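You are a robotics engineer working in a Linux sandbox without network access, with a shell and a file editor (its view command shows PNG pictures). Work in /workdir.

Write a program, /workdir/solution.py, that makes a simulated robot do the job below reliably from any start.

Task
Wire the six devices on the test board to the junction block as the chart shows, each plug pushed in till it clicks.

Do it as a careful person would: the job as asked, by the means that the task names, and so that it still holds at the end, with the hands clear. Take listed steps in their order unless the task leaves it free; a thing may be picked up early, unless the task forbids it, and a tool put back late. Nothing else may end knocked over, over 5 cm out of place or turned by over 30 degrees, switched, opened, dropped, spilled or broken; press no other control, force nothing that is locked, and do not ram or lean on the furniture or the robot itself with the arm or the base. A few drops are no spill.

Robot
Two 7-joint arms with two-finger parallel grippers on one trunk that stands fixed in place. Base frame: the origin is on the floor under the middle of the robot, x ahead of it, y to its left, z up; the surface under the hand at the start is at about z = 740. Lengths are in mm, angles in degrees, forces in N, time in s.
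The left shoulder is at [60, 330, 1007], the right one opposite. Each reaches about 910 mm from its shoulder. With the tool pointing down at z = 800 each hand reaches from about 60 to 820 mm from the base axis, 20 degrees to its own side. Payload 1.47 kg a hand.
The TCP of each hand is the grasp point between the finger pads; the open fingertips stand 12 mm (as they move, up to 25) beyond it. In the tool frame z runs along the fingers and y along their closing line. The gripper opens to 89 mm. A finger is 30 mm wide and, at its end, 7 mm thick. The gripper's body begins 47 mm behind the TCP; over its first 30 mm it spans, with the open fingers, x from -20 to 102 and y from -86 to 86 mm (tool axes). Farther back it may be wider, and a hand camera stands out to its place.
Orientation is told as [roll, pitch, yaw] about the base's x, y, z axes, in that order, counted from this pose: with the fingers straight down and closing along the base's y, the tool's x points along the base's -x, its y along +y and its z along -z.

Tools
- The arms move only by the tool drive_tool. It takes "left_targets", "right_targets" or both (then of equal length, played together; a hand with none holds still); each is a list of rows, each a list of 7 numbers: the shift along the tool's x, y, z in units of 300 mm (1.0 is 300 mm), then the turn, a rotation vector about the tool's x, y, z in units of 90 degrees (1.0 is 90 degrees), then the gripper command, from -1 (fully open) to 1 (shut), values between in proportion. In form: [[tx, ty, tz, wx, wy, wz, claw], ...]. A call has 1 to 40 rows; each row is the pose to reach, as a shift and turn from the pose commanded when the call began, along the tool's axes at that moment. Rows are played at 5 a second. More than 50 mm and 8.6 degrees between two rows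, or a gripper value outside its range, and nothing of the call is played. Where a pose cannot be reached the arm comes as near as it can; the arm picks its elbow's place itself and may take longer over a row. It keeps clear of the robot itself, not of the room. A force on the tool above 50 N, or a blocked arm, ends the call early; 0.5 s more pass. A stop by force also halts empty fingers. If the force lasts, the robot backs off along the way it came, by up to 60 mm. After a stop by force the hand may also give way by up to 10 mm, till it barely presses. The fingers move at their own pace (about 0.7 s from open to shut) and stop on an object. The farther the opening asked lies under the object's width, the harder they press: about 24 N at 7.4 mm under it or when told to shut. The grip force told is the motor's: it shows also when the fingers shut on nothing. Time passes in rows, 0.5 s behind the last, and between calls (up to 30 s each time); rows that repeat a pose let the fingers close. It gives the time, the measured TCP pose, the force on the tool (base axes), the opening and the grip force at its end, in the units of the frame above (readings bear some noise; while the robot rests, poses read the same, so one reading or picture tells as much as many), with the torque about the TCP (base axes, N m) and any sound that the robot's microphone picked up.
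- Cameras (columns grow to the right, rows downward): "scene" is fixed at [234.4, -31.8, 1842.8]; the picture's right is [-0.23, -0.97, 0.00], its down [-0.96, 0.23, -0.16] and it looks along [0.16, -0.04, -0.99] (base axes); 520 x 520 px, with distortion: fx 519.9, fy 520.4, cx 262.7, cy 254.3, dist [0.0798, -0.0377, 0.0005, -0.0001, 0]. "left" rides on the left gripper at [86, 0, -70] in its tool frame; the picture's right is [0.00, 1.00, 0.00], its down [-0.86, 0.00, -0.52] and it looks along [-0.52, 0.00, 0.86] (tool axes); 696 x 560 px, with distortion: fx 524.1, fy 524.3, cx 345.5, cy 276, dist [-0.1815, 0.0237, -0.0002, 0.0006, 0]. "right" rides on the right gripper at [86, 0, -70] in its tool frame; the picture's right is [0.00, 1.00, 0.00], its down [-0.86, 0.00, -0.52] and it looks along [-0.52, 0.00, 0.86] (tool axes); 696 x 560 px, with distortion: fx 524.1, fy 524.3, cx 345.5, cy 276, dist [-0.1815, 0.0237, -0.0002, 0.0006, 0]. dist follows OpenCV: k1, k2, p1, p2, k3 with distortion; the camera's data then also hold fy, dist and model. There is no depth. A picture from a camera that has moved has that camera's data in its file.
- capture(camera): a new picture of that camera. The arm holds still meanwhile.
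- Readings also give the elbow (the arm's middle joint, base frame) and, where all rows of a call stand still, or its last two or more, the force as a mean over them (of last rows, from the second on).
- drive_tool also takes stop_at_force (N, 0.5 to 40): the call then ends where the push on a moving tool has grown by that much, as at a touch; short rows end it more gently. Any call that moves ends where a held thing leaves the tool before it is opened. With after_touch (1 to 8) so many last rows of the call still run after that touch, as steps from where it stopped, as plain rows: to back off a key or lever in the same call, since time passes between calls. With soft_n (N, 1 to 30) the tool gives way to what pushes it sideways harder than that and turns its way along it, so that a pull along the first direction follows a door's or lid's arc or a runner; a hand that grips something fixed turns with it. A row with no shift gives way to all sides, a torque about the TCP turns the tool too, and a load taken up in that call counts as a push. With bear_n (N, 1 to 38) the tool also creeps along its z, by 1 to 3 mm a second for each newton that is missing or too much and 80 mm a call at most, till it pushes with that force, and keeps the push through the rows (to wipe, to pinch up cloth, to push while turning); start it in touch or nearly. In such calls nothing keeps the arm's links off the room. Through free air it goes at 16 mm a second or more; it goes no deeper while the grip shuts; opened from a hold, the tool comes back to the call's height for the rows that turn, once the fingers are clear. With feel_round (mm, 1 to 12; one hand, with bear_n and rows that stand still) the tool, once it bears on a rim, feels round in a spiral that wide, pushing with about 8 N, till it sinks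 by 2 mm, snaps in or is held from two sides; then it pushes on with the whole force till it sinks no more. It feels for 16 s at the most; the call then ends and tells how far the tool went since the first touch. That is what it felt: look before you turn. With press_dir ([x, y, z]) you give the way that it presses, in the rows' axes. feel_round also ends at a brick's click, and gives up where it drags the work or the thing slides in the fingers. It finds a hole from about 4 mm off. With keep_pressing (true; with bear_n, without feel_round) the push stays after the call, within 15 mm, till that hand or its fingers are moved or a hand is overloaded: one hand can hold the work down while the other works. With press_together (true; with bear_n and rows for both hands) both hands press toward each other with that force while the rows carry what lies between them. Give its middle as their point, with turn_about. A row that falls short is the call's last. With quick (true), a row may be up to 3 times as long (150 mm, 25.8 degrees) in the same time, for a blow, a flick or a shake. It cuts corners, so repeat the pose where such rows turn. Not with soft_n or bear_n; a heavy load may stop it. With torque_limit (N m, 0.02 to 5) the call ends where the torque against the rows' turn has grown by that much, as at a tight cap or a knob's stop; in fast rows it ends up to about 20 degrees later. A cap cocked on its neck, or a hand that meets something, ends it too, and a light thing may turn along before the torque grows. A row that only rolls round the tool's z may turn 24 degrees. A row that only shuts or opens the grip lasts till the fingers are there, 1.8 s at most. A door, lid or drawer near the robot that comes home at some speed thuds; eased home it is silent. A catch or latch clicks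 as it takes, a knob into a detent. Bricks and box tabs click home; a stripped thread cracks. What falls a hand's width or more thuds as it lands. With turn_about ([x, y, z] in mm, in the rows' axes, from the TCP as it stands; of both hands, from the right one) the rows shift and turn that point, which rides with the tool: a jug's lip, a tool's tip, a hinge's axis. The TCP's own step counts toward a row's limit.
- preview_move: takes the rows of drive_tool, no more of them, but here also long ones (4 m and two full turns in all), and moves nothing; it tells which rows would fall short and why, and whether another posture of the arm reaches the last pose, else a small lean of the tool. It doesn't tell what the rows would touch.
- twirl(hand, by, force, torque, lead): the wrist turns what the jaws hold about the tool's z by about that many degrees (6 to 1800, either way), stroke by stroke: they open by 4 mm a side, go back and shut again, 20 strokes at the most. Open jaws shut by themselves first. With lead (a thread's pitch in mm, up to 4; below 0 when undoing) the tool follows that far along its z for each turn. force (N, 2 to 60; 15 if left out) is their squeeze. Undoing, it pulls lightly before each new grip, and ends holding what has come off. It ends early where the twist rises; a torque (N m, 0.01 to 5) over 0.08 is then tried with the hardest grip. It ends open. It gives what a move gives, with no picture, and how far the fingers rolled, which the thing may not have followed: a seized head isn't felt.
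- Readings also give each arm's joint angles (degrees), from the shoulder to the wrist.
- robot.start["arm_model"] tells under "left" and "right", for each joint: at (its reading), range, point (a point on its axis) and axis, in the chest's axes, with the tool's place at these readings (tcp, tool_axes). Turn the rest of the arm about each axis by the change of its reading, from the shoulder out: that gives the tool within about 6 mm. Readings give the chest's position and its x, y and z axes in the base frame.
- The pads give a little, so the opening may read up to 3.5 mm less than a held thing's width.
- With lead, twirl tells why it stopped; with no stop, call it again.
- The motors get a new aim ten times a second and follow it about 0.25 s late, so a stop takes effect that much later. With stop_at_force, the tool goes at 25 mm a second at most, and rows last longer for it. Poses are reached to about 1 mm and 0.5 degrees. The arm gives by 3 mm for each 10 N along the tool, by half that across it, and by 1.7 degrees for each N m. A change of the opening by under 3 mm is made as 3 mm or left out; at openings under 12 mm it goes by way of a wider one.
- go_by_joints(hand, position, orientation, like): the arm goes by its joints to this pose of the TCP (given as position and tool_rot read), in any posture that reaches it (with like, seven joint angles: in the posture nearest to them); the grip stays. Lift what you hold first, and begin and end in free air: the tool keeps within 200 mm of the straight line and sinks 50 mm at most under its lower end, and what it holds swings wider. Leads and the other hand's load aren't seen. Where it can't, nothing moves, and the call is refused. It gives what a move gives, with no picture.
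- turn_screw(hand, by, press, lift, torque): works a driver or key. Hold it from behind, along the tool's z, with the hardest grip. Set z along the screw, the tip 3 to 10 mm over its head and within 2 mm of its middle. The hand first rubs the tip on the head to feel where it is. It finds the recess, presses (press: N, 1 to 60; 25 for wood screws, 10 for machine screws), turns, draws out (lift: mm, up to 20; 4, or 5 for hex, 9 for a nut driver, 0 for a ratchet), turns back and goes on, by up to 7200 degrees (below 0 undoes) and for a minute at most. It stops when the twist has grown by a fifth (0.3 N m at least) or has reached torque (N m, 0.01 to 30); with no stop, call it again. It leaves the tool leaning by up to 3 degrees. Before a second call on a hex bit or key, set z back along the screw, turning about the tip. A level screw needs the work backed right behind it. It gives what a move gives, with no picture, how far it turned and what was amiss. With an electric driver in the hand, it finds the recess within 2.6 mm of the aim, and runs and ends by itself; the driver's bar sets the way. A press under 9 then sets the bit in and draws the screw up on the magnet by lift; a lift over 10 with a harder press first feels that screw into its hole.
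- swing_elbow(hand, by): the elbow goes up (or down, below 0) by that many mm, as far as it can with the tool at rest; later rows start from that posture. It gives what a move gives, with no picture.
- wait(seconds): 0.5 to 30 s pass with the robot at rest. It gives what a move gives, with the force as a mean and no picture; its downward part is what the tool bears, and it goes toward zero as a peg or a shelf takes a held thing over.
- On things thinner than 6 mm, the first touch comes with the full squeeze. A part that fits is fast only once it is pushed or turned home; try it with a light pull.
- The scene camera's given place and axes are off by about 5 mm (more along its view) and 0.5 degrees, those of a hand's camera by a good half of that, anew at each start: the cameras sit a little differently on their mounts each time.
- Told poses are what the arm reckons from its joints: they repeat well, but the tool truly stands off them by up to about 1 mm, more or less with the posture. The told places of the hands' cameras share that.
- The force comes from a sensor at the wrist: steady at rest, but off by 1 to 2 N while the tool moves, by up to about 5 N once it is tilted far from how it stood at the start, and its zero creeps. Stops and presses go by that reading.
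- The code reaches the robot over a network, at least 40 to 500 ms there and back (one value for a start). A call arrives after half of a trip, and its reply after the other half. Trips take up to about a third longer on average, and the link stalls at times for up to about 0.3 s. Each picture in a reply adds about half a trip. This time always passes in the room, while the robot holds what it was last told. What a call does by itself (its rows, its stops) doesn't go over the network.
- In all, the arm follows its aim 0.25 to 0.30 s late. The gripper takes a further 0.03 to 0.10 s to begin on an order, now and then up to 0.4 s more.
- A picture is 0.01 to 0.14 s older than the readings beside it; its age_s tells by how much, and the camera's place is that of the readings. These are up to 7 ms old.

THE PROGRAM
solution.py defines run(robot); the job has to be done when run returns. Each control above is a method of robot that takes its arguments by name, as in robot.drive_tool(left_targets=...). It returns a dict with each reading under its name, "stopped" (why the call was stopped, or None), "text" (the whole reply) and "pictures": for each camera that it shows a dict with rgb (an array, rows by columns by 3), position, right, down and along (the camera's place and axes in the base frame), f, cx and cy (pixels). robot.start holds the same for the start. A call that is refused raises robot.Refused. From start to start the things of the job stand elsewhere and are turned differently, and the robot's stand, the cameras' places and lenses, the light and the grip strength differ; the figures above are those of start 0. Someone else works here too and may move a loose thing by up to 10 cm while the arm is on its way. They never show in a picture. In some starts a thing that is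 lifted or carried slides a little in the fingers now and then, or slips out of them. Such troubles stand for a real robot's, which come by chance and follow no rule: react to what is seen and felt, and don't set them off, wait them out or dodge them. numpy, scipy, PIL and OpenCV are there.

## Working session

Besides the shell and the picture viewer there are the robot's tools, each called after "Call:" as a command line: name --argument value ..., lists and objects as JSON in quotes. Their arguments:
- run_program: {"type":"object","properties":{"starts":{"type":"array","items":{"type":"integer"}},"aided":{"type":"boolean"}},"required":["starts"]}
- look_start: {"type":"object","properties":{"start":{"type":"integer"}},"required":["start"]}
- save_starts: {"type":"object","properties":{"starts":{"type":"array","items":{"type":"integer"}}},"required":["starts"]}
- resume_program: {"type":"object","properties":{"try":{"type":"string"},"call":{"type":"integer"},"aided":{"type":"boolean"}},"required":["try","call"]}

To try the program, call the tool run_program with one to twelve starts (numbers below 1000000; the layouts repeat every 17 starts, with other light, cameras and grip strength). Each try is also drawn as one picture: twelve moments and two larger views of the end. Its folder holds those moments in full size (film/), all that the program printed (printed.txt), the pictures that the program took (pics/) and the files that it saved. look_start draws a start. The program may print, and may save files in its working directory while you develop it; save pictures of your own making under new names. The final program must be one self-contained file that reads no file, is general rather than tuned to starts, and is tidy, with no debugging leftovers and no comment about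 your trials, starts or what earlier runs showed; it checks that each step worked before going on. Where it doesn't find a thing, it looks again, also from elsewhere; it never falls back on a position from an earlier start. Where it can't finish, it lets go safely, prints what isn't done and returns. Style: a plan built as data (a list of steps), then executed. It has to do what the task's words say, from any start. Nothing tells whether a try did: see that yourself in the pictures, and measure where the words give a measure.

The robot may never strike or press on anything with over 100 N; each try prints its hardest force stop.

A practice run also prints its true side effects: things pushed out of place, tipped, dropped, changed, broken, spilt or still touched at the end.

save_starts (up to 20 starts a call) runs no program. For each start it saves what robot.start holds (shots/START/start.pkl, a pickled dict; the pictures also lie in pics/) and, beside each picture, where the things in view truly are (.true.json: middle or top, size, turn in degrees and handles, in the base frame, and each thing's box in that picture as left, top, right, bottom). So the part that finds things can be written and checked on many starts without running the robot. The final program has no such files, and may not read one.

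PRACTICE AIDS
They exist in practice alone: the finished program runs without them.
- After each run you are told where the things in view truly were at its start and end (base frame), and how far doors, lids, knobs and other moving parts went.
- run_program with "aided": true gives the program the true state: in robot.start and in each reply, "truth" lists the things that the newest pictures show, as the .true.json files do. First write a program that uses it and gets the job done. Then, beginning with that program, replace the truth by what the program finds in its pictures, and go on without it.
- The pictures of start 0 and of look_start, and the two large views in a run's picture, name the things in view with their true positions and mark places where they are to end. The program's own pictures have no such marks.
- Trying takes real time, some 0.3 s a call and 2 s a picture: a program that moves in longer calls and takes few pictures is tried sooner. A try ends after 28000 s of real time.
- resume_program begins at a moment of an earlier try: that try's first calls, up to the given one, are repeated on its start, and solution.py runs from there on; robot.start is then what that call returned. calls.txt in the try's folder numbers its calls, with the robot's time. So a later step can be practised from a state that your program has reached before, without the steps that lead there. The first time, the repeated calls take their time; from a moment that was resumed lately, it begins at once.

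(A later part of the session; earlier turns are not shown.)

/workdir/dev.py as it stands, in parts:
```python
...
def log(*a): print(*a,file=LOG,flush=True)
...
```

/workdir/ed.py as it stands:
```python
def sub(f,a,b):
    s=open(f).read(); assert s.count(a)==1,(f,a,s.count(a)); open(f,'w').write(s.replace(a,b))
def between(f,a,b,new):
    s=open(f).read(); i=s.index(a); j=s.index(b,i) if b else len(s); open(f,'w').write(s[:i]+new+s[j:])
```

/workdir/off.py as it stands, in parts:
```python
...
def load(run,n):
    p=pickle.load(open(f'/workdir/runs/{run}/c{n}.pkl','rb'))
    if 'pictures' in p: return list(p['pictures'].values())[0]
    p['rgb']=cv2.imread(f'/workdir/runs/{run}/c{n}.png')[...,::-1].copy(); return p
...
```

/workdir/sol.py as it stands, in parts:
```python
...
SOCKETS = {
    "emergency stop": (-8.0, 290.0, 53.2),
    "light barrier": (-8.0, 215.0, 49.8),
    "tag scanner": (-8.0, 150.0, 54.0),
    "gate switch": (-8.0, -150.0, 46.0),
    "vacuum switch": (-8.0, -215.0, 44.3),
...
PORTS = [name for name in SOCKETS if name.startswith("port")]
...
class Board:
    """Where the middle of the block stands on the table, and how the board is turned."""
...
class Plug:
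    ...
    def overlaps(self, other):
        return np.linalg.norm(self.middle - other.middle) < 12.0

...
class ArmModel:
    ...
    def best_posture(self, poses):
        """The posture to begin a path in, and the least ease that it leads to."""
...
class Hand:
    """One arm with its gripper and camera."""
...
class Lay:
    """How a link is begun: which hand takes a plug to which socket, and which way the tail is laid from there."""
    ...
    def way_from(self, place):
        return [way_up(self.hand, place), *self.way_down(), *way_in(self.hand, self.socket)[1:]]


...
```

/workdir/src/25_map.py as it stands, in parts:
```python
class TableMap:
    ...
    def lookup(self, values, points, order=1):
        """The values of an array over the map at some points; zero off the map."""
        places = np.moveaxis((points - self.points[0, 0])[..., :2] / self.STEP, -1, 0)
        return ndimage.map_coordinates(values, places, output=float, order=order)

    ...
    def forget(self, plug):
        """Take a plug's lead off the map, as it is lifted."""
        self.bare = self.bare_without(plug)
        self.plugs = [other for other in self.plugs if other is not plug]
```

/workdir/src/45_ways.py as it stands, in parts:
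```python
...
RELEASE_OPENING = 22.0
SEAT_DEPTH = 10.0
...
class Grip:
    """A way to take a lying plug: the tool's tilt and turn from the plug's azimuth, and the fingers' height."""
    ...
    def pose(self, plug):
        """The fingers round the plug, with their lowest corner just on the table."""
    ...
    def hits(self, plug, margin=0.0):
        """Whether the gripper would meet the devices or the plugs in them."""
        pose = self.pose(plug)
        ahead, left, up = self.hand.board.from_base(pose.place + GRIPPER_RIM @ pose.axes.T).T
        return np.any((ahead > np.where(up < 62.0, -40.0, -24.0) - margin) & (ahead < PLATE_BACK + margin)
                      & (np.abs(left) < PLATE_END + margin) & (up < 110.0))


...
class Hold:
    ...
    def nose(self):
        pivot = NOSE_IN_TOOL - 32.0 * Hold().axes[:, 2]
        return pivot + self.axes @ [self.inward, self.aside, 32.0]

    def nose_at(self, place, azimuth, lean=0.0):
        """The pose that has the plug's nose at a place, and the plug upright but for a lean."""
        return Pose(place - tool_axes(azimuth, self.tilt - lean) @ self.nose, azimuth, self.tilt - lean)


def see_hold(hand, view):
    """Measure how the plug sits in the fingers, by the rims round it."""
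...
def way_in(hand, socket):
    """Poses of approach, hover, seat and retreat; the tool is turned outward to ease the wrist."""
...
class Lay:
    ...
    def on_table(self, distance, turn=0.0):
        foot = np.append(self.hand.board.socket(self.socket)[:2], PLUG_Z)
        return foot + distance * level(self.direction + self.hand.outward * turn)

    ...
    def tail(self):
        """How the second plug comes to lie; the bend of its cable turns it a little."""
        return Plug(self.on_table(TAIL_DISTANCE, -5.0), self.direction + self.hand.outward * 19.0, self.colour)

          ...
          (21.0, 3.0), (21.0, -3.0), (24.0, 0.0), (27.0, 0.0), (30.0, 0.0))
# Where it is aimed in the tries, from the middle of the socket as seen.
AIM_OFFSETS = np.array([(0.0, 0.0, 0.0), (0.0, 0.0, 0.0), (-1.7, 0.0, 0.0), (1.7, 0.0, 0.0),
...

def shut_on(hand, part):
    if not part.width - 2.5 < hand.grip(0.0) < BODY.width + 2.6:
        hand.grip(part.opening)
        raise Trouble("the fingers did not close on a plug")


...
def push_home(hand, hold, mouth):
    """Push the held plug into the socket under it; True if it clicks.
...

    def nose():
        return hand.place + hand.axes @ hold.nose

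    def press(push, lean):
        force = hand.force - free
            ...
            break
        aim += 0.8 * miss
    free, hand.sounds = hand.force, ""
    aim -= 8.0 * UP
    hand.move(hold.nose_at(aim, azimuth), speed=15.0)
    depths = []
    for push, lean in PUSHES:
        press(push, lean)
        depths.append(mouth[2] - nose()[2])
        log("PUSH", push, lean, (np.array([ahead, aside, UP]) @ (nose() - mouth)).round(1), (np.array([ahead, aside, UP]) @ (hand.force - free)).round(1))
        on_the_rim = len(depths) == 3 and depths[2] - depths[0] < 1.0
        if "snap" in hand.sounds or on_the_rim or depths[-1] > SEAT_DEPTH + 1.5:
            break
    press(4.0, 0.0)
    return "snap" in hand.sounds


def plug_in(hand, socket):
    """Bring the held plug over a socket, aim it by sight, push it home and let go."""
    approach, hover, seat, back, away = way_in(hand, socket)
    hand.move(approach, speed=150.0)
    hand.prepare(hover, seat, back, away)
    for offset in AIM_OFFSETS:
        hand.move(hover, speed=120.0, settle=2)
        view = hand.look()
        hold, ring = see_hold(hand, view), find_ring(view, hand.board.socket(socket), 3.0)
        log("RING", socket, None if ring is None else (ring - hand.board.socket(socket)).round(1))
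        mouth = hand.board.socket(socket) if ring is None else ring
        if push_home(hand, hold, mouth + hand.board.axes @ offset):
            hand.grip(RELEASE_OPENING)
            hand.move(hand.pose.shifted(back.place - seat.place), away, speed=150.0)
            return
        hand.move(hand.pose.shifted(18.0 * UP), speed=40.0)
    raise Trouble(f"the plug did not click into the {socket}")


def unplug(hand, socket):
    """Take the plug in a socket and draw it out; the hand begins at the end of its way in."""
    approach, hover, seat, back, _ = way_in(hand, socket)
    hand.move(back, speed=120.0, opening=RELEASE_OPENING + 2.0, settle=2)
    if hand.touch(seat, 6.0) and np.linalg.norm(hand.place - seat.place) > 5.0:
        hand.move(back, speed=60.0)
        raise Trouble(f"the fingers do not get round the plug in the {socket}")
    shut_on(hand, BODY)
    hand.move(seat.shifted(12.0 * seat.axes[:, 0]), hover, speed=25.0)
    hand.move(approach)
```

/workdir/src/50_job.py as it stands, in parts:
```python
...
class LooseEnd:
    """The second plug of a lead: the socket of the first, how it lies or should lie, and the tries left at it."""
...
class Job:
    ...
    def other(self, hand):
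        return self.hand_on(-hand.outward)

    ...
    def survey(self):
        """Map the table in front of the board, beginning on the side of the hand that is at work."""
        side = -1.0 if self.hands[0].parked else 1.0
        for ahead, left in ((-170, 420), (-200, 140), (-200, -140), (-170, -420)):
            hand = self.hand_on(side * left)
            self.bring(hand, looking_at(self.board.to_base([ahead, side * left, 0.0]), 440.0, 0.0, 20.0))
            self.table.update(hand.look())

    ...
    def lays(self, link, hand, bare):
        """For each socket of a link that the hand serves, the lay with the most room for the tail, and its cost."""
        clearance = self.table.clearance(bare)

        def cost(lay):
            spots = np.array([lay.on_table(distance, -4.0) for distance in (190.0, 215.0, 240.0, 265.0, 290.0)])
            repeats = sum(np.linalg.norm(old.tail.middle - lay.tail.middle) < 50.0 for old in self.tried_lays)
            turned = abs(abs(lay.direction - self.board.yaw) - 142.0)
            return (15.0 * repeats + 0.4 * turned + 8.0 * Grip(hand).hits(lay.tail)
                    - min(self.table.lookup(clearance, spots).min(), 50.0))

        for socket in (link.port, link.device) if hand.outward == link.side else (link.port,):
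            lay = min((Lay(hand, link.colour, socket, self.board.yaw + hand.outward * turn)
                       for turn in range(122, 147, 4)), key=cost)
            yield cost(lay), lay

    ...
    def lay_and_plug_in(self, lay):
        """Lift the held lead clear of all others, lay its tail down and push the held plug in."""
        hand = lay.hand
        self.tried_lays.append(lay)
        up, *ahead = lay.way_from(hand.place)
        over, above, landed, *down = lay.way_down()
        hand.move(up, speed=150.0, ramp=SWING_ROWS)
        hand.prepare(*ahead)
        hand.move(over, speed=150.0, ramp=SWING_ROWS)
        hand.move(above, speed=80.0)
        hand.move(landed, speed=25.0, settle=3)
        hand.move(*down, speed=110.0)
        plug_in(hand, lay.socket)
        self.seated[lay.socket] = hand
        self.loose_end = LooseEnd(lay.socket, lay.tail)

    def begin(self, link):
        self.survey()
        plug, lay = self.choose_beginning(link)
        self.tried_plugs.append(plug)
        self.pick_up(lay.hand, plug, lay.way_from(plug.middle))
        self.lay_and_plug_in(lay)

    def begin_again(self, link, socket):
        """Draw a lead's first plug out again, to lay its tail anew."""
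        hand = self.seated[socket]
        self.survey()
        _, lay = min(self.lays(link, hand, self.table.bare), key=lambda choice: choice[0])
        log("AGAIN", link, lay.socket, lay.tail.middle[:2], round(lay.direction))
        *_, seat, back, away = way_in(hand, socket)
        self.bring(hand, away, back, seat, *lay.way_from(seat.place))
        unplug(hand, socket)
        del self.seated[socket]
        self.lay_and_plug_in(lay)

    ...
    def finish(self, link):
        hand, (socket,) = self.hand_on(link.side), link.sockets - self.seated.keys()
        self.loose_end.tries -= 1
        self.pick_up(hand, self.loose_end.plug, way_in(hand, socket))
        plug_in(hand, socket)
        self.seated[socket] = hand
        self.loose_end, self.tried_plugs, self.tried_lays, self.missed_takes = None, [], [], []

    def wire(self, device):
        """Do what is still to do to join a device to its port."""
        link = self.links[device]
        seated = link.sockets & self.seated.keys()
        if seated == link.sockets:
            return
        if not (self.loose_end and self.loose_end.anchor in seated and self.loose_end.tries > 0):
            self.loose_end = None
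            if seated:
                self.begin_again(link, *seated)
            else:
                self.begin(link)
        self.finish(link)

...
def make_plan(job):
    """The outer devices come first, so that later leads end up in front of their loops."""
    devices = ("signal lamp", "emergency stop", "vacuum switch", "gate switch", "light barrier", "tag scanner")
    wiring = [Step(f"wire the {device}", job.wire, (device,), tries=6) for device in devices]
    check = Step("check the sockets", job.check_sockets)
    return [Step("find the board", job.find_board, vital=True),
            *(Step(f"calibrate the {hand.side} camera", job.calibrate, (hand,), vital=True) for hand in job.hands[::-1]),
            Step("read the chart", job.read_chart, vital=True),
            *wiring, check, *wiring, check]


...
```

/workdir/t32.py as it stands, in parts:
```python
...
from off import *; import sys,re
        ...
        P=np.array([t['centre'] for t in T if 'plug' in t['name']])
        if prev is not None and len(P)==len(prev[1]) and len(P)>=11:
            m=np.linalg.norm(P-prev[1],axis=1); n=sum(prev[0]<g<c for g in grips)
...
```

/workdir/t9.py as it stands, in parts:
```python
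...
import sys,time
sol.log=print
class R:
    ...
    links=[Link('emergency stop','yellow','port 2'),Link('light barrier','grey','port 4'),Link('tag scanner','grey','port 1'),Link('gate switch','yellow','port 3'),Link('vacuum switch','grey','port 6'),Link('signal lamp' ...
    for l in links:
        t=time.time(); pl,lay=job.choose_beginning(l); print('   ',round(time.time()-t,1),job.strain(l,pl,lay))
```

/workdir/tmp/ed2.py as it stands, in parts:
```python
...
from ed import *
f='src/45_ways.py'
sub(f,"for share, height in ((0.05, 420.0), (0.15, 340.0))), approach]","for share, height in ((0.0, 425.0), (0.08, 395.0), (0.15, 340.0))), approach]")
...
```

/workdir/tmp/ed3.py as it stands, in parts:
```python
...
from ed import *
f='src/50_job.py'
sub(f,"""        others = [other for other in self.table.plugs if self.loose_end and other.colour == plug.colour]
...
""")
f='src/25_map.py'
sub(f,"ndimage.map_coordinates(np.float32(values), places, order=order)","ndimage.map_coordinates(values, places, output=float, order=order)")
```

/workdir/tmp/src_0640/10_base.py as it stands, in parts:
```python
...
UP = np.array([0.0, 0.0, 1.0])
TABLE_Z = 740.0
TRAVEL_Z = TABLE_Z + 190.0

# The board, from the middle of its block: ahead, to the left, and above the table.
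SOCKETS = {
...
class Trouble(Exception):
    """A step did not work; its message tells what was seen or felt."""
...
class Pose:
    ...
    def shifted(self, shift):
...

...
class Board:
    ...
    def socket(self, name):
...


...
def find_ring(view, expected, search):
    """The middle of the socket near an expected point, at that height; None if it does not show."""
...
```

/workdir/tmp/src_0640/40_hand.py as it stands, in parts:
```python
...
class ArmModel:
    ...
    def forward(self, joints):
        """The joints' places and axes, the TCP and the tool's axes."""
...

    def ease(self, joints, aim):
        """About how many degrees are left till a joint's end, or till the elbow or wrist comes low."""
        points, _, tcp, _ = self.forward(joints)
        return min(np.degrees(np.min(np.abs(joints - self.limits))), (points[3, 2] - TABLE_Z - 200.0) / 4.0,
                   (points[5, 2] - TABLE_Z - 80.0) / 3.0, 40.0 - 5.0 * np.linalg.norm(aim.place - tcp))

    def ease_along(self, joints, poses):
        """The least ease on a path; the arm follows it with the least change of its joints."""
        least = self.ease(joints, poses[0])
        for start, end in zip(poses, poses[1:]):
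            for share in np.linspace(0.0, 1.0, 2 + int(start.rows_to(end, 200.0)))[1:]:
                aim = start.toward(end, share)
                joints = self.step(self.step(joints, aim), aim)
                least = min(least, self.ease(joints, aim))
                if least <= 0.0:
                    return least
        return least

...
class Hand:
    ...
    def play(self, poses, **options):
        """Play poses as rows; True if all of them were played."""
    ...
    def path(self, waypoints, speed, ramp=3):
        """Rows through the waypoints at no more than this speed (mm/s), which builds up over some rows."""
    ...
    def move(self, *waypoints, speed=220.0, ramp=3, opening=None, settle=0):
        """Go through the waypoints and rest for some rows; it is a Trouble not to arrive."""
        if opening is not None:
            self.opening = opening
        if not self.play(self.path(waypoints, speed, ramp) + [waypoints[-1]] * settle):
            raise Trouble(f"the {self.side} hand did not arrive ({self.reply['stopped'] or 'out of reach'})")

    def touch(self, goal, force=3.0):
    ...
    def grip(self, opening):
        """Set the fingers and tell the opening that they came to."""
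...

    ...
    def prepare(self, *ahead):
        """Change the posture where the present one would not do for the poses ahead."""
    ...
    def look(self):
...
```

```bash
cd /workdir; export OMP_NUM_THREADS=1; sed -i 's/len(P)>=11/len(P)>=9/' t32.py; python3 t32.py 011 012 013 015 016 017 020 | cut -c1-200
```

```text
011_start0 38 46 lay_tail [(np.int64(2), [-20.0, -15.0, 2.0]), (np.int64(3), [-31.0, 1.0, 1.0]), (np.int64(8), [-119.0, 42.0, 438.0]), (np.int64(9), [-68.0, 27.0, 51.0])]
011_start0 67 68 run<run [(np.int64(0), [42.0, -7.0, -1.0]), (np.int64(1), [-176.0, -426.0, 2.0]), (np.int64(3), [31.0, -294.0, -1.0]), (np.int64(4), [42.0, -3.0, 0.0]), (np.int64(5), [32.0, 636.0, 0.
011_start1 39 47 lay_tail [(np.int64(2), [104.0, 63.0, 63.0]), (np.int64(3), [-45.0, 15.0, 440.0])]
011_start1 63 64 run<run [(np.int64(1), [-162.0, -286.0, -20.0]), (np.int64(2), [317.0, -100.0, 68.0]), (np.int64(3), [-217.0, -267.0, -48.0]), (np.int64(4), [42.0, -1.0, 0.0]), (np.int64(5), [110.0, 
011_start2 38 46 lay_tail [(np.int64(8), [-15.0, 14.0, 54.0]), (np.int64(9), [-117.0, 8.0, 441.0])]
011_start3 12 17 calibrat [(np.int64(7), [-177.0, -246.0, 0.0]), (np.int64(8), [40.0, -11.0, 0.0]), (np.int64(9), [-6.0, -311.0, 0.0])]
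011_start3 19 21 calibrat [(np.int64(7), [177.0, 246.0, 0.0]), (np.int64(8), [-40.0, 11.0, 0.0]), (np.int64(9), [6.0, 311.0, 0.0])]
011_start3 21 23 calibrat [(np.int64(7), [-177.0, -246.0, 0.0]), (np.int64(8), [40.0, -11.0, 0.0]), (np.int64(9), [-6.0, -311.0, 0.0])]
011_start3 26 28 survey<r [(np.int64(7), [177.0, 246.0, 0.0]), (np.int64(8), [-40.0, 11.0, 0.0]), (np.int64(9), [6.0, 311.0, 0.0])]
011_start3 35 39 look_aga [(np.int64(7), [-177.0, -246.0, 0.0]), (np.int64(8), [40.0, -11.0, 0.0]), (np.int64(9), [-6.0, -311.0, 0.0])]
011_start3 39 47 lay_tail [(np.int64(3), [-4.0, 36.0, 0.0]), (np.int64(7), [177.0, 246.0, 0.0]), (np.int64(8), [-89.0, -41.0, 57.0]), (np.int64(9), [-102.0, 299.0, 440.0])]
011_start3 63 64 run<run [(np.int64(7), [146.0, 127.0, -3.0]), (np.int64(8), [-130.0, 176.0, -44.0]), (np.int64(9), [127.0, 265.0, 47.0])]
011_start7 38 46 lay_tail [(np.int64(8), [-104.0, 8.0, 440.0]), (np.int64(9), [-88.0, 75.0, 57.0])]
012_start1 3 14 run<run [(np.int64(8), [-97.0, 228.0, 442.0]), (np.int64(9), [-87.0, 213.0, 91.0])]
012_start10 3 16 run<run [(np.int64(2), [89.0, 191.0, 6.0]), (np.int64(3), [183.0, 4.0, 86.0])]
012_start10 16 19 run<run [(np.int64(2), [39.0, -53.0, 61.0]), (np.int64(3), [-163.0, 147.0, 357.0])]
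012_start14 3 8 run<run [(np.int64(4), [38.0, 4.0, 1.0]), (np.int64(5), [186.0, 616.0, -1.0]), (np.int64(6), [42.0, 4.0, 0.0]), (np.int64(7), [-174.0, -379.0, 0.0]), (np.int64(8), [38.0, -16.0, 0.0]),
012_start2 3 13 run<run [(np.int64(2), [106.0, -42.0, 63.0]), (np.int64(3), [-35.0, -18.0, 441.0]), (np.int64(4), [42.0, 3.0, 0.0]), (np.int64(5), [49.0, 531.0, 0.0]), (np.int64(6), [35.0, -18.0, 0.0]
012_start4 3 16 run<run [(np.int64(8), [116.0, 69.0, 88.0]), (np.int64(9), [-29.0, 298.0, 7.0])]
012_start4 16 19 run<run [(np.int64(8), [-166.0, 145.0, 356.0]), (np.int64(9), [26.0, -133.0, 63.0])]
012_start7 3 16 run<run [(np.int64(2), [159.0, 218.0, 3.0]), (np.int64(3), [215.0, 58.0, 88.0])]
013_start2 65 78 look_aga [(np.int64(9), [-47.0, 2.0, -2.0])]
013_start3 12 17 calibrat [(np.int64(7), [-177.0, -246.0, 0.0]), (np.int64(8), [40.0, -11.0, 0.0]), (np.int64(9), [-6.0, -311.0, 0.0])]
013_start3 19 21 calibrat [(np.int64(7), [177.0, 246.0, 0.0]), (np.int64(8), [-40.0, 11.0, 0.0]), (np.int64(9), [6.0, 311.0, 0.0])]
013_start3 21 23 calibrat [(np.int64(7), [-177.0, -246.0, 0.0]), (np.int64(8), [40.0, -11.0, 0.0]), (np.int64(9), [-6.0, -311.0, 0.0])]
013_start3 26 28 survey<r [(np.int64(7), [177.0, 246.0, 0.0]), (np.int64(8), [-40.0, 11.0, 0.0]), (np.int64(9), [6.0, 311.0, 0.0])]
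013_start3 35 39 look_aga [(np.int64(7), [-177.0, -246.0, 0.0]), (np.int64(8), [40.0, -11.0, 0.0]), (np.int64(9), [-6.0, -311.0, 0.0])]
015_start3 12 17 calibrat [(np.int64(7), [-177.0, -246.0, 0.0]), (np.int64(8), [40.0, -11.0, 0.0]), (np.int64(9), [-6.0, -311.0, 0.0])]
015_start3 19 21 calibrat [(np.int64(7), [177.0, 246.0, 0.0]), (np.int64(8), [-40.0, 11.0, 0.0]), (np.int64(9), [6.0, 311.0, 0.0])]
015_start3 21 23 calibrat [(np.int64(7), [-177.0, -246.0, 0.0]), (np.int64(8), [40.0, -11.0, 0.0]), (np.int64(9), [-6.0, -311.0, 0.0])]
015_start3 26 28 survey<b [(np.int64(7), [177.0, 246.0, 0.0]), (np.int64(8), [-40.0, 11.0, 0.0]), (np.int64(9), [6.0, 311.0, 0.0])]
015_start3 97 100 look_aga [(np.int64(7), [-177.0, -246.0, 0.0]), (np.int64(8), [40.0, -11.0, 0.0]), (np.int64(9), [-6.0, -311.0, 0.0])]
015_start3 362 365 look_aga [(np.int64(7), [-16.0, -473.0, 47.0]), (np.int64(8), [-8.0, -130.0, 4.0]), (np.int64(9), [-119.0, 35.0, -51.0])]
016_start1 47 52 run<run [(np.int64(4), [-234.0, -70.0, -23.0])]
016_start1 53 58 run<run [(np.int64(4), [125.0, -32.0, 20.0])]
016_start1 65 71 run<run [(np.int64(4), [50.0, 15.0, 0.0])]
016_start1 72 77 run<run [(np.int64(4), [-32.0, -20.0, 0.0])]
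016_start1 91 96 run<run [(np.int64(4), [-30.0, 50.0, 0.0])]
016_start1 97 102 run<run [(np.int64(4), [30.0, -49.0, 0.0])]
016_start1 103 111 look_aga [(np.int64(4), [85.0, -180.0, -243.0]), (np.int64(5), [27.0, -349.0, -103.0])]
016_start1 122 128 run<run [(np.int64(1), [-154.0, -62.0, -29.0])]
016_start1 166 171 run<run [(np.int64(1), [64.0, -3.0, 22.0])]
016_start1 172 177 run<run [(np.int64(1), [-62.0, 19.0, -19.0])]
016_start1 178 183 run<run [(np.int64(0), [-88.0, 503.0, -826.0]), (np.int64(1), [88.0, -301.0, 18.0]), (np.int64(2), [41.0, -6.0, 0.0]), (np.int64(3), [203.0, -747.0, 1.0]), (np.int64(4), [-87.0, 106
016_start10 68 74 run<run [(np.int64(4), [33.0, 9.0, 0.0])]
016_start10 82 88 run<run [(np.int64(4), [-25.0, -16.0, 0.0])]
016_start10 110 117 look_aga [(np.int64(4), [135.0, -174.0, 0.0]), (np.int64(5), [-46.0, -317.0, -99.0])]
016_start10 128 133 run<run [(np.int64(0), [-32.0, -1.0, 0.0])]
016_start10 134 140 run<run [(np.int64(0), [183.0, -108.0, 111.0]), (np.int64(1), [-216.0, -203.0, -113.0]), (np.int64(2), [41.0, -5.0, 0.0]), (np.int64(3), [130.0, -693.0, 5.0]), (np.int64(4), [9.0, 
016_start10 172 177 run<run [(np.int64(0), [-187.0, 106.0, -114.0]), (np.int64(1), [217.0, 202.0, 115.0]), (np.int64(2), [-41.0, 5.0, 0.0]), (np.int64(3), [-130.0, 693.0, -5.0]), (np.int64(4), [-9.0, 
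016_start10 178 183 run<run [(np.int64(0), [187.0, -106.0, 114.0]), (np.int64(1), [-217.0, -202.0, -115.0]), (np.int64(2), [41.0, -5.0, 0.0]), (np.int64(3), [130.0, -693.0, 5.0]), (np.int64(4), [9.0, 
016_start10 184 189 run<run [(np.int64(0), [-197.0, 232.0, -854.0])]
016_start3 12 17 calibrat [(np.int64(7), [-177.0, -246.0, 0.0]), (np.int64(8), [40.0, -11.0, 0.0]), (np.int64(9), [-6.0, -311.0, 0.0])]
016_start3 19 21 calibrat [(np.int64(7), [177.0, 246.0, 0.0]), (np.int64(8), [-40.0, 11.0, 0.0]), (np.int64(9), [6.0, 311.0, 0.0])]
016_start3 21 23 calibrat [(np.int64(7), [-177.0, -246.0, 0.0]), (np.int64(8), [40.0, -11.0, 0.0]), (np.int64(9), [-6.0, -311.0, 0.0])]
016_start3 23 26 survey<r [(np.int64(7), [177.0, 246.0, 0.0]), (np.int64(8), [-40.0, 11.0, 0.0]), (np.int64(9), [6.0, 311.0, 0.0])]
016_start3 46 47 run<run [(np.int64(4), [130.0, 162.0, 102.0]), (np.int64(5), [-15.0, 685.0, -103.0]), (np.int64(6), [41.0, -8.0, 0.0]), (np.int64(7), [-177.0, -246.0, 0.0]), (np.int64(8), [40.0, -11.
016_start3 47 52 run<run [(np.int64(4), [-138.0, -169.0, -102.0]), (np.int64(5), [16.0, -685.0, 103.0]), (np.int64(6), [-41.0, 8.0, 0.0]), (np.int64(7), [177.0, 246.0, 0.0]), (np.int64(8), [-40.0, 11.
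016_start3 65 70 run<run [(np.int64(4), [136.0, 170.0, 102.0]), (np.int64(5), [-15.0, 686.0, -103.0]), (np.int64(6), [41.0, -8.0, 0.0]), (np.int64(7), [-177.0, -246.0, 0.0]), (np.int64(8), [40.0, -11.
016_start3 83 89 run<run [(np.int64(4), [-127.0, -177.0, -102.0]), (np.int64(5), [17.0, -684.0, 104.0]), (np.int64(6), [-41.0, 8.0, 0.0]), (np.int64(7), [177.0, 246.0, 0.0]), (np.int64(8), [-40.0, 11.
016_start3 90 95 run<run [(np.int64(4), [127.0, 178.0, 103.0]), (np.int64(5), [-17.0, 684.0, -104.0]), (np.int64(6), [41.0, -8.0, 0.0]), (np.int64(7), [-177.0, -246.0, 0.0]), (np.int64(8), [40.0, -11.
016_start3 96 101 run<run [(np.int64(4), [-136.0, -176.0, -103.0]), (np.int64(5), [17.0, -684.0, 103.0]), (np.int64(6), [-41.0, 8.0, 0.0]), (np.int64(7), [177.0, 246.0, 0.0]), (np.int64(8), [-40.0, 11
016_start3 102 110 look_aga [(np.int64(4), [103.0, -179.0, -738.0]), (np.int64(5), [2.0, -370.0, -843.0])]
016_start3 121 126 run<run [(np.int64(1), [-120.0, -23.0, -25.0])]
016_start3 127 132 run<run [(np.int64(1), [128.0, 36.0, 21.0])]
016_start3 133 139 run<run [(np.int64(1), [-40.0, -448.0, 0.0]), (np.int64(2), [42.0, 5.0, -1.0]), (np.int64(3), [173.0, -679.0, -739.0]), (np.int64(4), [-4.0, 1052.0, 740.0]), (np.int64(5), [26.0, -6
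016_start3 152 157 run<run [(np.int64(1), [-88.0, 402.0, -22.0]), (np.int64(2), [-42.0, -5.0, 1.0]), (np.int64(3), [-173.0, 679.0, 739.0]), (np.int64(4), [4.0, -1052.0, -740.0]), (np.int64(5), [-26.0,
016_start3 158 163 run<run [(np.int64(1), [88.0, -402.0, 22.0]), (np.int64(2), [42.0, 5.0, -1.0]), (np.int64(3), [173.0, -679.0, -739.0]), (np.int64(4), [-4.0, 1052.0, 740.0]), (np.int64(5), [26.0, -6
016_start3 164 169 run<run [(np.int64(1), [46.0, 432.0, 0.0]), (np.int64(2), [-42.0, -5.0, 1.0]), (np.int64(3), [-173.0, 679.0, 739.0]), (np.int64(4), [4.0, -1052.0, -740.0]), (np.int64(5), [-26.0, 6.
016_start3 176 181 run<run [(np.int64(0), [-47.0, 476.0, -841.0]), (np.int64(1), [-34.0, -444.0, 0.0]), (np.int64(2), [42.0, 5.0, -1.0]), (np.int64(3), [173.0, -679.0, -739.0]), (np.int64(4), [-4.0, 1
016_start4 53 58 run<run [(np.int64(2), [31.0, 0.0, 0.0])]
016_start4 89 94 run<run [(np.int64(2), [16.0, 42.0, 0.0])]
016_start4 95 100 run<run [(np.int64(2), [-19.0, -36.0, 0.0])]
016_start4 101 109 look_aga [(np.int64(2), [19.0, -152.0, -1.0]), (np.int64(3), [-9.0, -373.0, -163.0])]
016_start4 120 125 run<run [(np.int64(0), [-23.0, -12.0, 0.0])]
016_start4 144 149 run<run [(np.int64(0), [4.0, -26.0, 0.0])]
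016_start4 156 162 run<run [(np.int64(0), [-5.0, 33.0, 0.0])]
016_start4 163 168 run<run [(np.int64(0), [-28.0, -44.0, 0.0])]
016_start4 169 174 run<run [(np.int64(0), [24.0, 14.0, 0.0])]
016_start4 175 180 run<run [(np.int64(0), [75.0, 296.0, -740.0]), (np.int64(1), [-8.0, 411.0, -851.0])]
016_start5 47 52 run<run [(np.int64(4), [-9.0, -70.0, 0.0])]
016_start5 53 59 run<run [(np.int64(4), [48.0, 1.0, 0.0])]
016_start5 60 66 run<run [(np.int64(4), [-91.0, 34.0, 0.0])]
016_start5 67 73 run<run [(np.int64(4), [50.0, -56.0, 0.0])]
016_start5 88 94 run<run [(np.int64(4), [-34.0, 15.0, 0.0])]
016_start5 101 107 run<run [(np.int64(4), [26.0, -15.0, 0.0])]
016_start5 108 116 look_aga [(np.int64(4), [95.0, -166.0, -740.0]), (np.int64(5), [-99.0, 645.0, -103.0]), (np.int64(6), [35.0, 24.0, 1.0]), (np.int64(7), [-51.0, -347.0, -1.0]), (np.int64(8), [42.0, 
016_start5 163 169 run<run [(np.int64(1), [-8.0, -29.0, 0.0]), (np.int64(5), [35.0, 24.0, 1.0]), (np.int64(6), [-51.0, -347.0, -1.0]), (np.int64(7), [42.0, 5.0, 0.0]), (np.int64(8), [-60.0, -209.0, 1.
016_start5 182 187 run<run [(np.int64(0), [-19.0, 292.0, -850.0]), (np.int64(1), [-102.0, -372.0, -1.0]), (np.int64(2), [42.0, 5.0, 0.0]), (np.int64(3), [148.0, -771.0, -739.0]), (np.int64(4), [-75.0,
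016_start7 47 52 run<run [(np.int64(4), [-220.0, -103.0, -21.0])]
016_start7 53 58 run<run [(np.int64(4), [2.0, -27.0, -1.0])]
016_start7 59 64 run<run [(np.int64(4), [123.0, -14.0, 21.0])]
016_start7 78 84 run<run [(np.int64(4), [-101.0, 12.0, -21.0])]
016_start7 85 91 run<run [(np.int64(4), [138.0, -14.0, 21.0])]
016_start7 92 98 run<run [(np.int64(4), [-19.0, 63.0, 0.0])]
016_start7 99 105 run<run [(np.int64(4), [-119.0, -52.0, -21.0])]
016_start7 106 114 look_aga [(np.int64(4), [224.0, -260.0, -499.0]), (np.int64(5), [-6.0, -349.0, -679.0])]
016_start7 125 130 run<run [(np.int64(0), [-46.0, 8.0, 0.0])]
016_start7 155 160 run<run [(np.int64(0), [22.0, -17.0, 0.0])]
016_start7 167 172 run<run [(np.int64(0), [26.0, -51.0, 0.0])]
016_start7 173 181 run<run [(np.int64(0), [-66.0, 90.0, 0.0]), (np.int64(1), [-77.0, 61.0, -110.0])]
017_start26 19 21 calibrat [(np.int64(2), [-6.0, -278.0, 0.0]), (np.int64(3), [-8.0, -266.0, 0.0]), (np.int64(4), [100.0, 524.0, 0.0]), (np.int64(5), [93.0, 540.0, 0.0]), (np.int64(6), [25.0, -240.0, 
017_start26 28 30 survey<b [(np.int64(2), [6.0, 278.0, 0.0]), (np.int64(3), [8.0, 266.0, 0.0]), (np.int64(4), [-100.0, -524.0, 0.0]), (np.int64(5), [-93.0, -540.0, 0.0]), (np.int64(6), [-25.0, 240.0, 
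017_start26 419 423 check_so [(np.int64(3), [-9.0, -163.0, 5.0]), (np.int64(4), [8.0, 239.0, -4.0]), (np.int64(5), [-7.0, -307.0, 4.0]), (np.int64(6), [7.0, 167.0, -6.0]), (np.int64(7), [0.0, -365.0, 
017_start28 29 31 survey<b [(np.int64(4), [-58.0, 6.0, 1.0]), (np.int64(5), [-150.0, -665.0, 0.0]), (np.int64(6), [-30.0, -11.0, 0.0]), (np.int64(7), [134.0, 288.0, 0.0]), (np.int64(8), [-34.0, -24.0,
017_start28 91 93 survey<b [(np.int64(4), [8.0, 239.0, -4.0]), (np.int64(5), [35.0, -674.0, 52.0]), (np.int64(6), [-30.0, -11.0, 0.0]), (np.int64(7), [134.0, 288.0, 0.0]), (np.int64(8), [-34.0, -24.0,
017_start28 192 194 survey<b [(np.int64(4), [8.0, 239.0, -4.0]), (np.int64(5), [37.0, -677.0, 51.0]), (np.int64(6), [-32.0, -3.0, 0.0]), (np.int64(7), [134.0, 283.0, 1.0]), (np.int64(8), [-34.0, -24.0
017_start28 303 305 survey<b [(np.int64(4), [9.0, 239.0, -4.0]), (np.int64(5), [37.0, -677.0, 51.0]), (np.int64(6), [-32.0, -3.0, 0.0]), (np.int64(7), [134.0, 283.0, 1.0]), (np.int64(8), [-34.0, -24.0
017_start28 495 504 survey<b [(np.int64(4), [-9.0, -239.0, 4.0]), (np.int64(5), [8.0, 307.0, -4.0]), (np.int64(6), [-8.0, -167.0, 6.0]), (np.int64(7), [0.0, 365.0, 4.0]), (np.int64(8), [8.0, -230.0, -
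017_start28 504 506 survey<b [(np.int64(4), [9.0, 239.0, -4.0]), (np.int64(5), [-8.0, -307.0, 4.0]), (np.int64(6), [8.0, 167.0, -6.0]), (np.int64(7), [0.0, -365.0, -4.0]), (np.int64(8), [-8.0, 230.0, 
017_start28 511 520 survey<b [(np.int64(4), [-9.0, -239.0, 4.0]), (np.int64(5), [8.0, 307.0, -4.0]), (np.int64(6), [-8.0, -167.0, 6.0]), (np.int64(7), [0.0, 365.0, 4.0]), (np.int64(8), [8.0, -230.0, -
017_start28 520 522 survey<b [(np.int64(4), [9.0, 239.0, -4.0]), (np.int64(5), [-8.0, -307.0, 4.0]), (np.int64(6), [8.0, 167.0, -6.0]), (np.int64(7), [0.0, -365.0, -4.0]), (np.int64(8), [-8.0, 230.0, 
017_start28 527 536 survey<b [(np.int64(4), [-9.0, -239.0, 4.0]), (np.int64(5), [8.0, 307.0, -4.0]), (np.int64(6), [-8.0, -167.0, 6.0]), (np.int64(7), [0.0, 365.0, 4.0]), (np.int64(8), [8.0, -230.0, -
017_start28 536 538 survey<b [(np.int64(4), [9.0, 239.0, -4.0]), (np.int64(5), [-8.0, -307.0, 4.0]), (np.int64(6), [8.0, 167.0, -6.0]), (np.int64(7), [0.0, -365.0, -4.0]), (np.int64(8), [-8.0, 230.0, 
017_start28 543 552 survey<b [(np.int64(4), [-9.0, -239.0, 4.0]), (np.int64(5), [8.0, 307.0, -4.0]), (np.int64(6), [-8.0, -167.0, 6.0]), (np.int64(7), [0.0, 365.0, 4.0]), (np.int64(8), [8.0, -230.0, -
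017_start28 552 554 survey<b [(np.int64(4), [9.0, 239.0, -4.0]), (np.int64(5), [-8.0, -307.0, 4.0]), (np.int64(6), [8.0, 167.0, -6.0]), (np.int64(7), [0.0, -365.0, -4.0]), (np.int64(8), [-8.0, 230.0, 
017_start28 595 604 survey<b [(np.int64(4), [-9.0, -239.0, 4.0]), (np.int64(5), [8.0, 307.0, -4.0]), (np.int64(6), [-8.0, -167.0, 6.0]), (np.int64(7), [0.0, 365.0, 4.0]), (np.int64(8), [8.0, -230.0, -
017_start28 604 606 survey<b [(np.int64(4), [9.0, 239.0, -4.0]), (np.int64(5), [-8.0, -307.0, 4.0]), (np.int64(6), [8.0, 167.0, -6.0]), (np.int64(7), [0.0, -365.0, -4.0]), (np.int64(8), [-8.0, 230.0, 
017_start28 611 620 survey<b [(np.int64(4), [-9.0, -239.0, 4.0]), (np.int64(5), [8.0, 307.0, -4.0]), (np.int64(6), [-8.0, -167.0, 6.0]), (np.int64(7), [0.0, 365.0, 4.0]), (np.int64(8), [8.0, -230.0, -
017_start28 620 622 survey<b [(np.int64(4), [9.0, 239.0, -4.0]), (np.int64(5), [-8.0, -307.0, 4.0]), (np.int64(6), [8.0, 167.0, -6.0]), (np.int64(7), [0.0, -365.0, -4.0]), (np.int64(8), [-8.0, 230.0, 
017_start28 627 636 survey<b [(np.int64(4), [-9.0, -239.0, 4.0]), (np.int64(5), [8.0, 307.0, -4.0]), (np.int64(6), [-8.0, -167.0, 6.0]), (np.int64(7), [0.0, 365.0, 4.0]), (np.int64(8), [8.0, -230.0, -
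017_start28 636 638 survey<b [(np.int64(4), [9.0, 239.0, -4.0]), (np.int64(5), [-8.0, -307.0, 4.0]), (np.int64(6), [8.0, 167.0, -6.0]), (np.int64(7), [0.0, -365.0, -4.0]), (np.int64(8), [-8.0, 230.0, 
017_start28 643 652 survey<b [(np.int64(4), [-9.0, -239.0, 4.0]), (np.int64(5), [8.0, 307.0, -4.0]), (np.int64(6), [-8.0, -167.0, 6.0]), (np.int64(7), [0.0, 365.0, 4.0]), (np.int64(8), [8.0, -230.0, -
017_start28 652 654 survey<b [(np.int64(4), [9.0, 239.0, -4.0]), (np.int64(5), [-8.0, -307.0, 4.0]), (np.int64(6), [8.0, 167.0, -6.0]), (np.int64(7), [0.0, -365.0, -4.0]), (np.int64(8), [-8.0, 230.0, 
020_start29 12 17 calibrat [(np.int64(0), [42.0, -4.0, 0.0]), (np.int64(1), [-121.0, -497.0, 0.0]), (np.int64(2), [41.0, -9.0, 0.0]), (np.int64(3), [-31.0, -243.0, 0.0]), (np.int64(4), [42.0, 7.0, 0.0
020_start29 17 19 calibrat [(np.int64(6), [49.0, 344.0, 0.0]), (np.int64(7), [-38.0, -17.0, 0.0]), (np.int64(8), [25.0, 239.0, -1.0]), (np.int64(9), [-41.0, -6.0, 1.0])]
020_start29 21 23 calibrat [(np.int64(6), [-49.0, -344.0, 0.0]), (np.int64(7), [38.0, 17.0, 0.0]), (np.int64(8), [-25.0, -239.0, 1.0]), (np.int64(9), [41.0, 6.0, -1.0])]
020_start29 26 28 survey<b [(np.int64(0), [-42.0, 4.0, 0.0]), (np.int64(1), [121.0, 497.0, 0.0]), (np.int64(2), [-41.0, 9.0, 0.0]), (np.int64(3), [31.0, 243.0, 0.0]), (np.int64(4), [-42.0, -7.0, 0.0])
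020_start29 248 250 survey<b [(np.int64(0), [9.0, -239.0, -14.0]), (np.int64(1), [0.0, -136.0, 0.0]), (np.int64(2), [-9.0, -129.0, 4.0]), (np.int64(3), [9.0, 163.0, -4.0]), (np.int64(4), [-8.0, -239.0
020_start29 250 252 survey<b [(np.int64(6), [-179.0, 190.0, -21.0]), (np.int64(7), [-38.0, -17.0, 0.0]), (np.int64(8), [25.0, 239.0, -1.0]), (np.int64(9), [-41.0, -6.0, 1.0])]
020_start29 252 256 survey<b [(np.int64(0), [-9.0, 239.0, 14.0]), (np.int64(1), [0.0, 136.0, 0.0]), (np.int64(2), [9.0, 129.0, -4.0]), (np.int64(3), [-9.0, -163.0, 4.0]), (np.int64(4), [8.0, 239.0, -4
020_start29 315 319 survey<b [(np.int64(0), [-9.0, 239.0, 14.0]), (np.int64(1), [0.0, 136.0, 0.0]), (np.int64(2), [9.0, 129.0, -4.0]), (np.int64(3), [-9.0, -163.0, 4.0]), (np.int64(4), [8.0, 239.0, -4
020_start29 321 324 look_for [(np.int64(0), [9.0, -239.0, -14.0]), (np.int64(1), [0.0, -136.0, 0.0]), (np.int64(2), [-9.0, -129.0, 4.0]), (np.int64(3), [9.0, 163.0, -4.0]), (np.int64(4), [-8.0, -239.0
020_start29 407 411 look_for [(np.int64(7), [8.0, 133.0, -7.0]), (np.int64(8), [-8.0, 232.0, 10.0]), (np.int64(9), [-110.0, -465.0, -57.0])]
020_start31 12 17 calibrat [(np.int64(6), [42.0, 3.0, 0.0]), (np.int64(7), [-174.0, -379.0, 0.0]), (np.int64(8), [38.0, -16.0, 0.0]), (np.int64(9), [-14.0, -271.0, 0.0])]
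020_start31 19 21 calibrat [(np.int64(6), [-42.0, -3.0, 0.0]), (np.int64(7), [174.0, 379.0, 0.0]), (np.int64(8), [-38.0, 16.0, 0.0]), (np.int64(9), [14.0, 271.0, 0.0])]
020_start31 21 23 calibrat [(np.int64(6), [42.0, 3.0, 0.0]), (np.int64(7), [-174.0, -379.0, 0.0]), (np.int64(8), [38.0, -16.0, 0.0]), (np.int64(9), [-14.0, -271.0, 0.0])]
020_start31 26 28 survey<b [(np.int64(6), [-42.0, -3.0, 0.0]), (np.int64(7), [174.0, 379.0, 0.0]), (np.int64(8), [-38.0, 16.0, 0.0]), (np.int64(9), [14.0, 271.0, 0.0])]
020_start37 12 17 calibrat [(np.int64(1), [-25.0, -274.0, 0.0]), (np.int64(2), [42.0, 5.0, 1.0]), (np.int64(3), [-33.0, -264.0, -1.0]), (np.int64(4), [39.0, -16.0, 0.0]), (np.int64(5), [189.0, 647.0, 
020_start37 19 21 calibrat [(np.int64(1), [25.0, 274.0, 0.0]), (np.int64(2), [-42.0, -5.0, -1.0]), (np.int64(3), [33.0, 264.0, 1.0]), (np.int64(4), [-39.0, 16.0, 0.0]), (np.int64(5), [-189.0, -647.0, 
020_start37 21 23 calibrat [(np.int64(1), [-25.0, -274.0, 0.0]), (np.int64(2), [42.0, 5.0, 1.0]), (np.int64(3), [-33.0, -264.0, -1.0]), (np.int64(4), [39.0, -16.0, 0.0]), (np.int64(5), [189.0, 647.0, 
020_start37 26 28 survey<b [(np.int64(1), [25.0, 274.0, 0.0]), (np.int64(2), [-42.0, -5.0, -1.0]), (np.int64(3), [33.0, 264.0, 1.0]), (np.int64(4), [-39.0, 16.0, 0.0]), (np.int64(5), [-189.0, -647.0, 
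020_start37 191 193 survey<b [(np.int64(1), [222.0, 35.0, 48.0]), (np.int64(2), [-42.0, -5.0, -1.0]), (np.int64(3), [-180.0, 72.0, -47.0]), (np.int64(4), [8.0, 239.0, -5.0]), (np.int64(5), [18.0, -686
```

```bash
cd /workdir; export OMP_NUM_THREADS=1; rm t32.py
cat > tmp/ed4.py <<'EOF'
import sys; sys.path.insert(0,'.')
from ed import *
f='src/40_hand.py'
between(f,"    def ease(self","    def ease_along",'''    def ease(self, joints, aim):
        """About how many degrees are left till a joint's end, a low elbow or wrist, or the elbow at the trunk."""
        points, _, tcp, _ = self.forward(joints)
        elbow, wrist = points[3], points[5]
        return min(np.degrees(np.min(np.abs(joints - self.limits))), 40.0 - 5.0 * np.linalg.norm(aim.place - tcp),
                   (elbow[2] - TABLE_Z - 200.0) / 4.0, (wrist[2] - TABLE_Z - 80.0) / 3.0,
                   (np.linalg.norm(elbow[:2] - TRUNK) - 100.0) / 5.0)

''')
sub(f,'''        if not self.play(self.path(waypoints, speed, ramp) + [waypoints[-1]] * settle):
            raise Trouble(f"the {self.side} hand did not arrive ({self.reply['stopped'] or 'out of reach'})")
''','''        for lift in (100.0, None):
            if self.play(self.path(waypoints, speed, ramp) + [waypoints[-1]] * settle):
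                return
            if not lift or "robot's body" not in self.reply["text"]:
                raise Trouble(f"the {self.side} hand did not arrive ({self.reply['stopped'] or 'out of reach'})")
            with suppress(self.robot.Refused):
                self.reply = self.robot.swing_elbow(hand=self.side, by=lift)
''')
sub(f,'''it is a Trouble not to arrive."""''','''where the body is in the way, raise the elbow."""''')
f='src/10_base.py'
sub(f,"TRAVEL_Z = TABLE_Z + 190.0\n","TRAVEL_Z = TABLE_Z + 190.0\nTRUNK = np.array([-120.0, 0.0])\n")

f='src/45_ways.py'
between(f,"# Where it is aimed in the tries","\n\ndef shut_on",'''# The tries at a socket: how far ahead of it the nose comes down, to shove aside a cable that lies across it,
# and where the plug is aimed, ahead and to the left of the socket as seen.
AIMS = ((0.0, 0.0, 0.0), (12.0, 0.0, 0.0), (-12.0, 0.0, 0.0), (12.0, -1.7, 0.0), (-12.0, 1.7, 0.0),
        (12.0, 0.0, 1.7), (-12.0, 0.0, -1.7))
''')
sub(f,"on_the_rim = len(depths) == 3 and depths[2] - depths[0] < 1.0","on_the_rim = len(depths) == 3 and depths[2] < max(depths[0] + 1.0, 2.0)")
between(f,"def plug_in(","def unplug",'''def plug_in(hand, socket):
    """Bring the held plug over a socket, aim it by sight and push it home."""
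    approach, hover, seat, back, away = way_in(hand, socket)
    hand.move(approach, speed=150.0)
    hand.prepare(hover, seat, back, away)
    for shove, ahead, left in AIMS:
        hand.move(hover, speed=120.0, settle=2)
        view = hand.look()
        hold, ring = see_hold(hand, view), find_ring(view, hand.board.socket(socket), 3.0)
        log("RING", socket, None if ring is None else (ring - hand.board.socket(socket)).round(1))
        mouth = hand.board.socket(socket) if ring is None else ring
        if shove:
            hand.move(*(hold.nose_at(mouth + hand.board.axes @ [share * shove, 0.0, height], hover.azimuth)
                        for share, height in ((1.0, 25.0), (1.0, 2.5), (-0.5, 2.5))), speed=25.0)
        if push_home(hand, hold, mouth + hand.board.axes @ [ahead, left, 0.0]):
            return
        slid = hold.nose_of(hand)[2] < mouth[2] - SEAT_DEPTH
        hand.move(hand.pose.shifted(22.0 * UP), speed=40.0)
        if slid:
            break
    raise Trouble(f"the plug did not click into the {socket}")


def back_off(hand, socket):
    """Let go of the plug in a socket, and draw the fingers away from it."""
    *_, seat, back, away = way_in(hand, socket)
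    hand.grip(RELEASE_OPENING)
    hand.move(hand.pose.shifted(back.place - seat.place), away, speed=150.0)


''')
sub(f,'''    def nose_at(self, place''','''    def nose_of(self, hand):
        """Where the plug's nose is, by the hand's measured pose."""
        return hand.place + hand.axes @ self.nose

    def nose_at(self, place''')
sub(f,'''    def nose():
        return hand.place + hand.axes @ hold.nose

''','')
s=open(f).read().replace("nose())","hold.nose_of(hand))").replace("nose()[2]","hold.nose_of(hand)[2]").replace("(nose() - mouth)","(hold.nose_of(hand) - mouth)"); open(f,'w').write(s)

f='src/25_map.py'
sub(f,"if other is not plug]","if not other.overlaps(plug)]")
f='src/50_job.py'
sub(f,'''        self.loose_end = LooseEnd(lay.socket, lay.tail)
''','''        self.loose_end = LooseEnd(lay.socket, lay.tail)
        back_off(hand, lay.socket)
''')
sub(f,'''None, [], [], []
''','''None, [], [], []
        back_off(hand, socket)
''')
sub(f,'''        self.survey()
        _, lay = min''','''        self.survey()
        if tail:
            self.table.forget(tail)
        _, lay = min''')
sub(f,"def begin_again(self, link, socket):","def begin_again(self, link, socket, tail):")
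between(f,"        if not (self.loose_end and","        self.finish(link)",'''        own_end = self.loose_end if self.loose_end and self.loose_end.anchor in seated else None
        if own_end is None or own_end.tries == 0:
            self.loose_end = None
            if seated:
                self.begin_again(link, *seated, own_end and own_end.plug)
            else:
                self.begin(link)
''')
sub(f,'"gate switch", "light barrier", "tag scanner")','"gate switch", "tag scanner", "light barrier")')
sub(f,'''"""The outer devices come first, so that later leads end up in front of their loops."""''','''"""The devices come in an order that keeps the loops of wired leads off the sockets that are still open."""''')
between(f,"            spots = np.array([lay.on_table","        for socket in (link.port",'''            spots = np.array([lay.on_table(*spot) for spot in product((185.0, 220.0, 255.0, 290.0), (-12.0, -4.0, 6.0))])
            room = np.minimum(self.table.lookup(clearance, spots), 45.0)
            repeats = sum(np.linalg.norm(old.tail.middle - lay.tail.middle) < 50.0 for old in self.tried_lays)
            toward_edge = abs(lay.direction - self.board.yaw) - 122.0
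            return 15.0 * repeats + 0.2 * toward_edge + 8.0 * Grip(hand).hits(lay.tail, 5.0) - 1.2 * room.mean()

''')
EOF
python3 tmp/ed4.py; grep -n "nose()" src/*.py; ./mk.sh e2.py; sed -i "s/print(run,\[round.*/print(run)/; s/print('   ',round(time.time()-t,1),job.strain(l,pl,lay))/print(l.device[:5],lay.hand.side[0],lay.socket[:6],round(lay.direction),Grip(lay.hand).hits(lay.tail),round(job.strain(l,pl,lay)),end=' | '); job.table.forget(pl); job.table.plugs.remove(min(job.table.plugs,key=pl.gap_to))/; s/sol.log=print/sol.log=lambda *a:None/; s/for l in links:/for l in [links[i] for i in (5,0,4,3,2,1)]:/" t9.py; python3 t9.py 020_start{29,30,31,32,33,35,37,42} 017_start{21,23} 2>&1 | sed 's/False//g; s/True/HITS/g' | head -30
```

```text
020_start29
signa r signal -138  3 | emerg l emerge 122  0 | vacuu r vacuum -142  0 | gate  l port 3 142  22 | tag s l port 1 142  0 | light r port 4 -142  0 | 020_start30
signa r signal -122  11 | emerg l emerge 122  7 | vacuu r vacuum -122 HITS 12 | gate  r port 3 -142  0 | tag s l port 1 142  0 | light l light  130  0 | 020_start31
signa r signal -122  0 | emerg l emerge 122  0 | vacuu r vacuum -130  13 | gate  l port 3 130 HITS 0 | tag s l port 1 142  0 | light l port 4 142  0 | Traceback (most recent call last):
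  File "/workdir/t9.py", line 18, in <module>
    t=time.time(); pl,lay=job.choose_beginning(l); print(l.device[:5],lay.hand.side[0],lay.socket[:6],round(lay.direction),Grip(lay.hand).hits(lay.tail),round(job.strain(l,pl,lay)),end=' | '); job.table.forget(pl); job.table.plugs.remove(min(job.table.plugs,key=pl.gap_to))
                                                                                                                                                                                                                                              ~~~^^^^^^^^^^^^^^^^^^^^^^^^^^^^^^^
ValueError: min() iterable argument is empty
```

```bash
cd /workdir; export OMP_NUM_THREADS=1; cat > t33.py <<'EOF'
from off import *; from sol import *
class R:
    start=pickle.load(open('shots/0/start.pkl','rb'))
H=[Hand(R,s) for s in('left','right')]
for x,y in ((518,0),(518,-150),(518,50),(618,50),(618,-150)):
    b=Board(np.array([x,y,740.]),0.); o=[]
    for h in H:
        h.board=b
        for s in SOCKETS:
            if s in PORTS or SOCKETS[s][1]*h.outward>0: o.append('%d/%d'%(h.arm.best_posture(way_in(h,s))[1],h.arm.best_posture(Lay(h,'',s,h.outward*134).way_from(b.socket(s)))[1]))
        o.append('|')
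    print(x,y,*o)
EOF
python3 t33.py
```

```text
518 0 20/7 20/12 18/18 18/17 20/20 20/20 20/20 20/20 20/20 | 20/17 19/9 20/7 20/20 20/20 20/20 20/20 20/20 18/17 |
518 -150 19/18 20/20 20/20 20/20 20/20 20/20 20/20 20/20 20/20 | 20/7 14/5 12/0 19/18 20/15 19/12 18/8 20/2 20/5 |
518 50 16/7 20/6 20/14 19/12 20/15 19/18 20/20 20/20 20/20 | 20/20 18/15 19/8 20/20 20/20 20/20 20/20 20/20 20/20 |
618 50 20/17 20/18 20/20 19/20 20/20 20/20 20/20 20/20 20/20 | 20/20 20/20 20/18 20/20 20/20 20/20 20/20 20/20 20/20 |
618 -150 20/20 20/20 20/20 20/20 20/20 20/20 20/20 20/20 -28/-29 | 20/18 20/20 19/18 20/20 20/20 19/20 20/18 20/17 20/16 |
```

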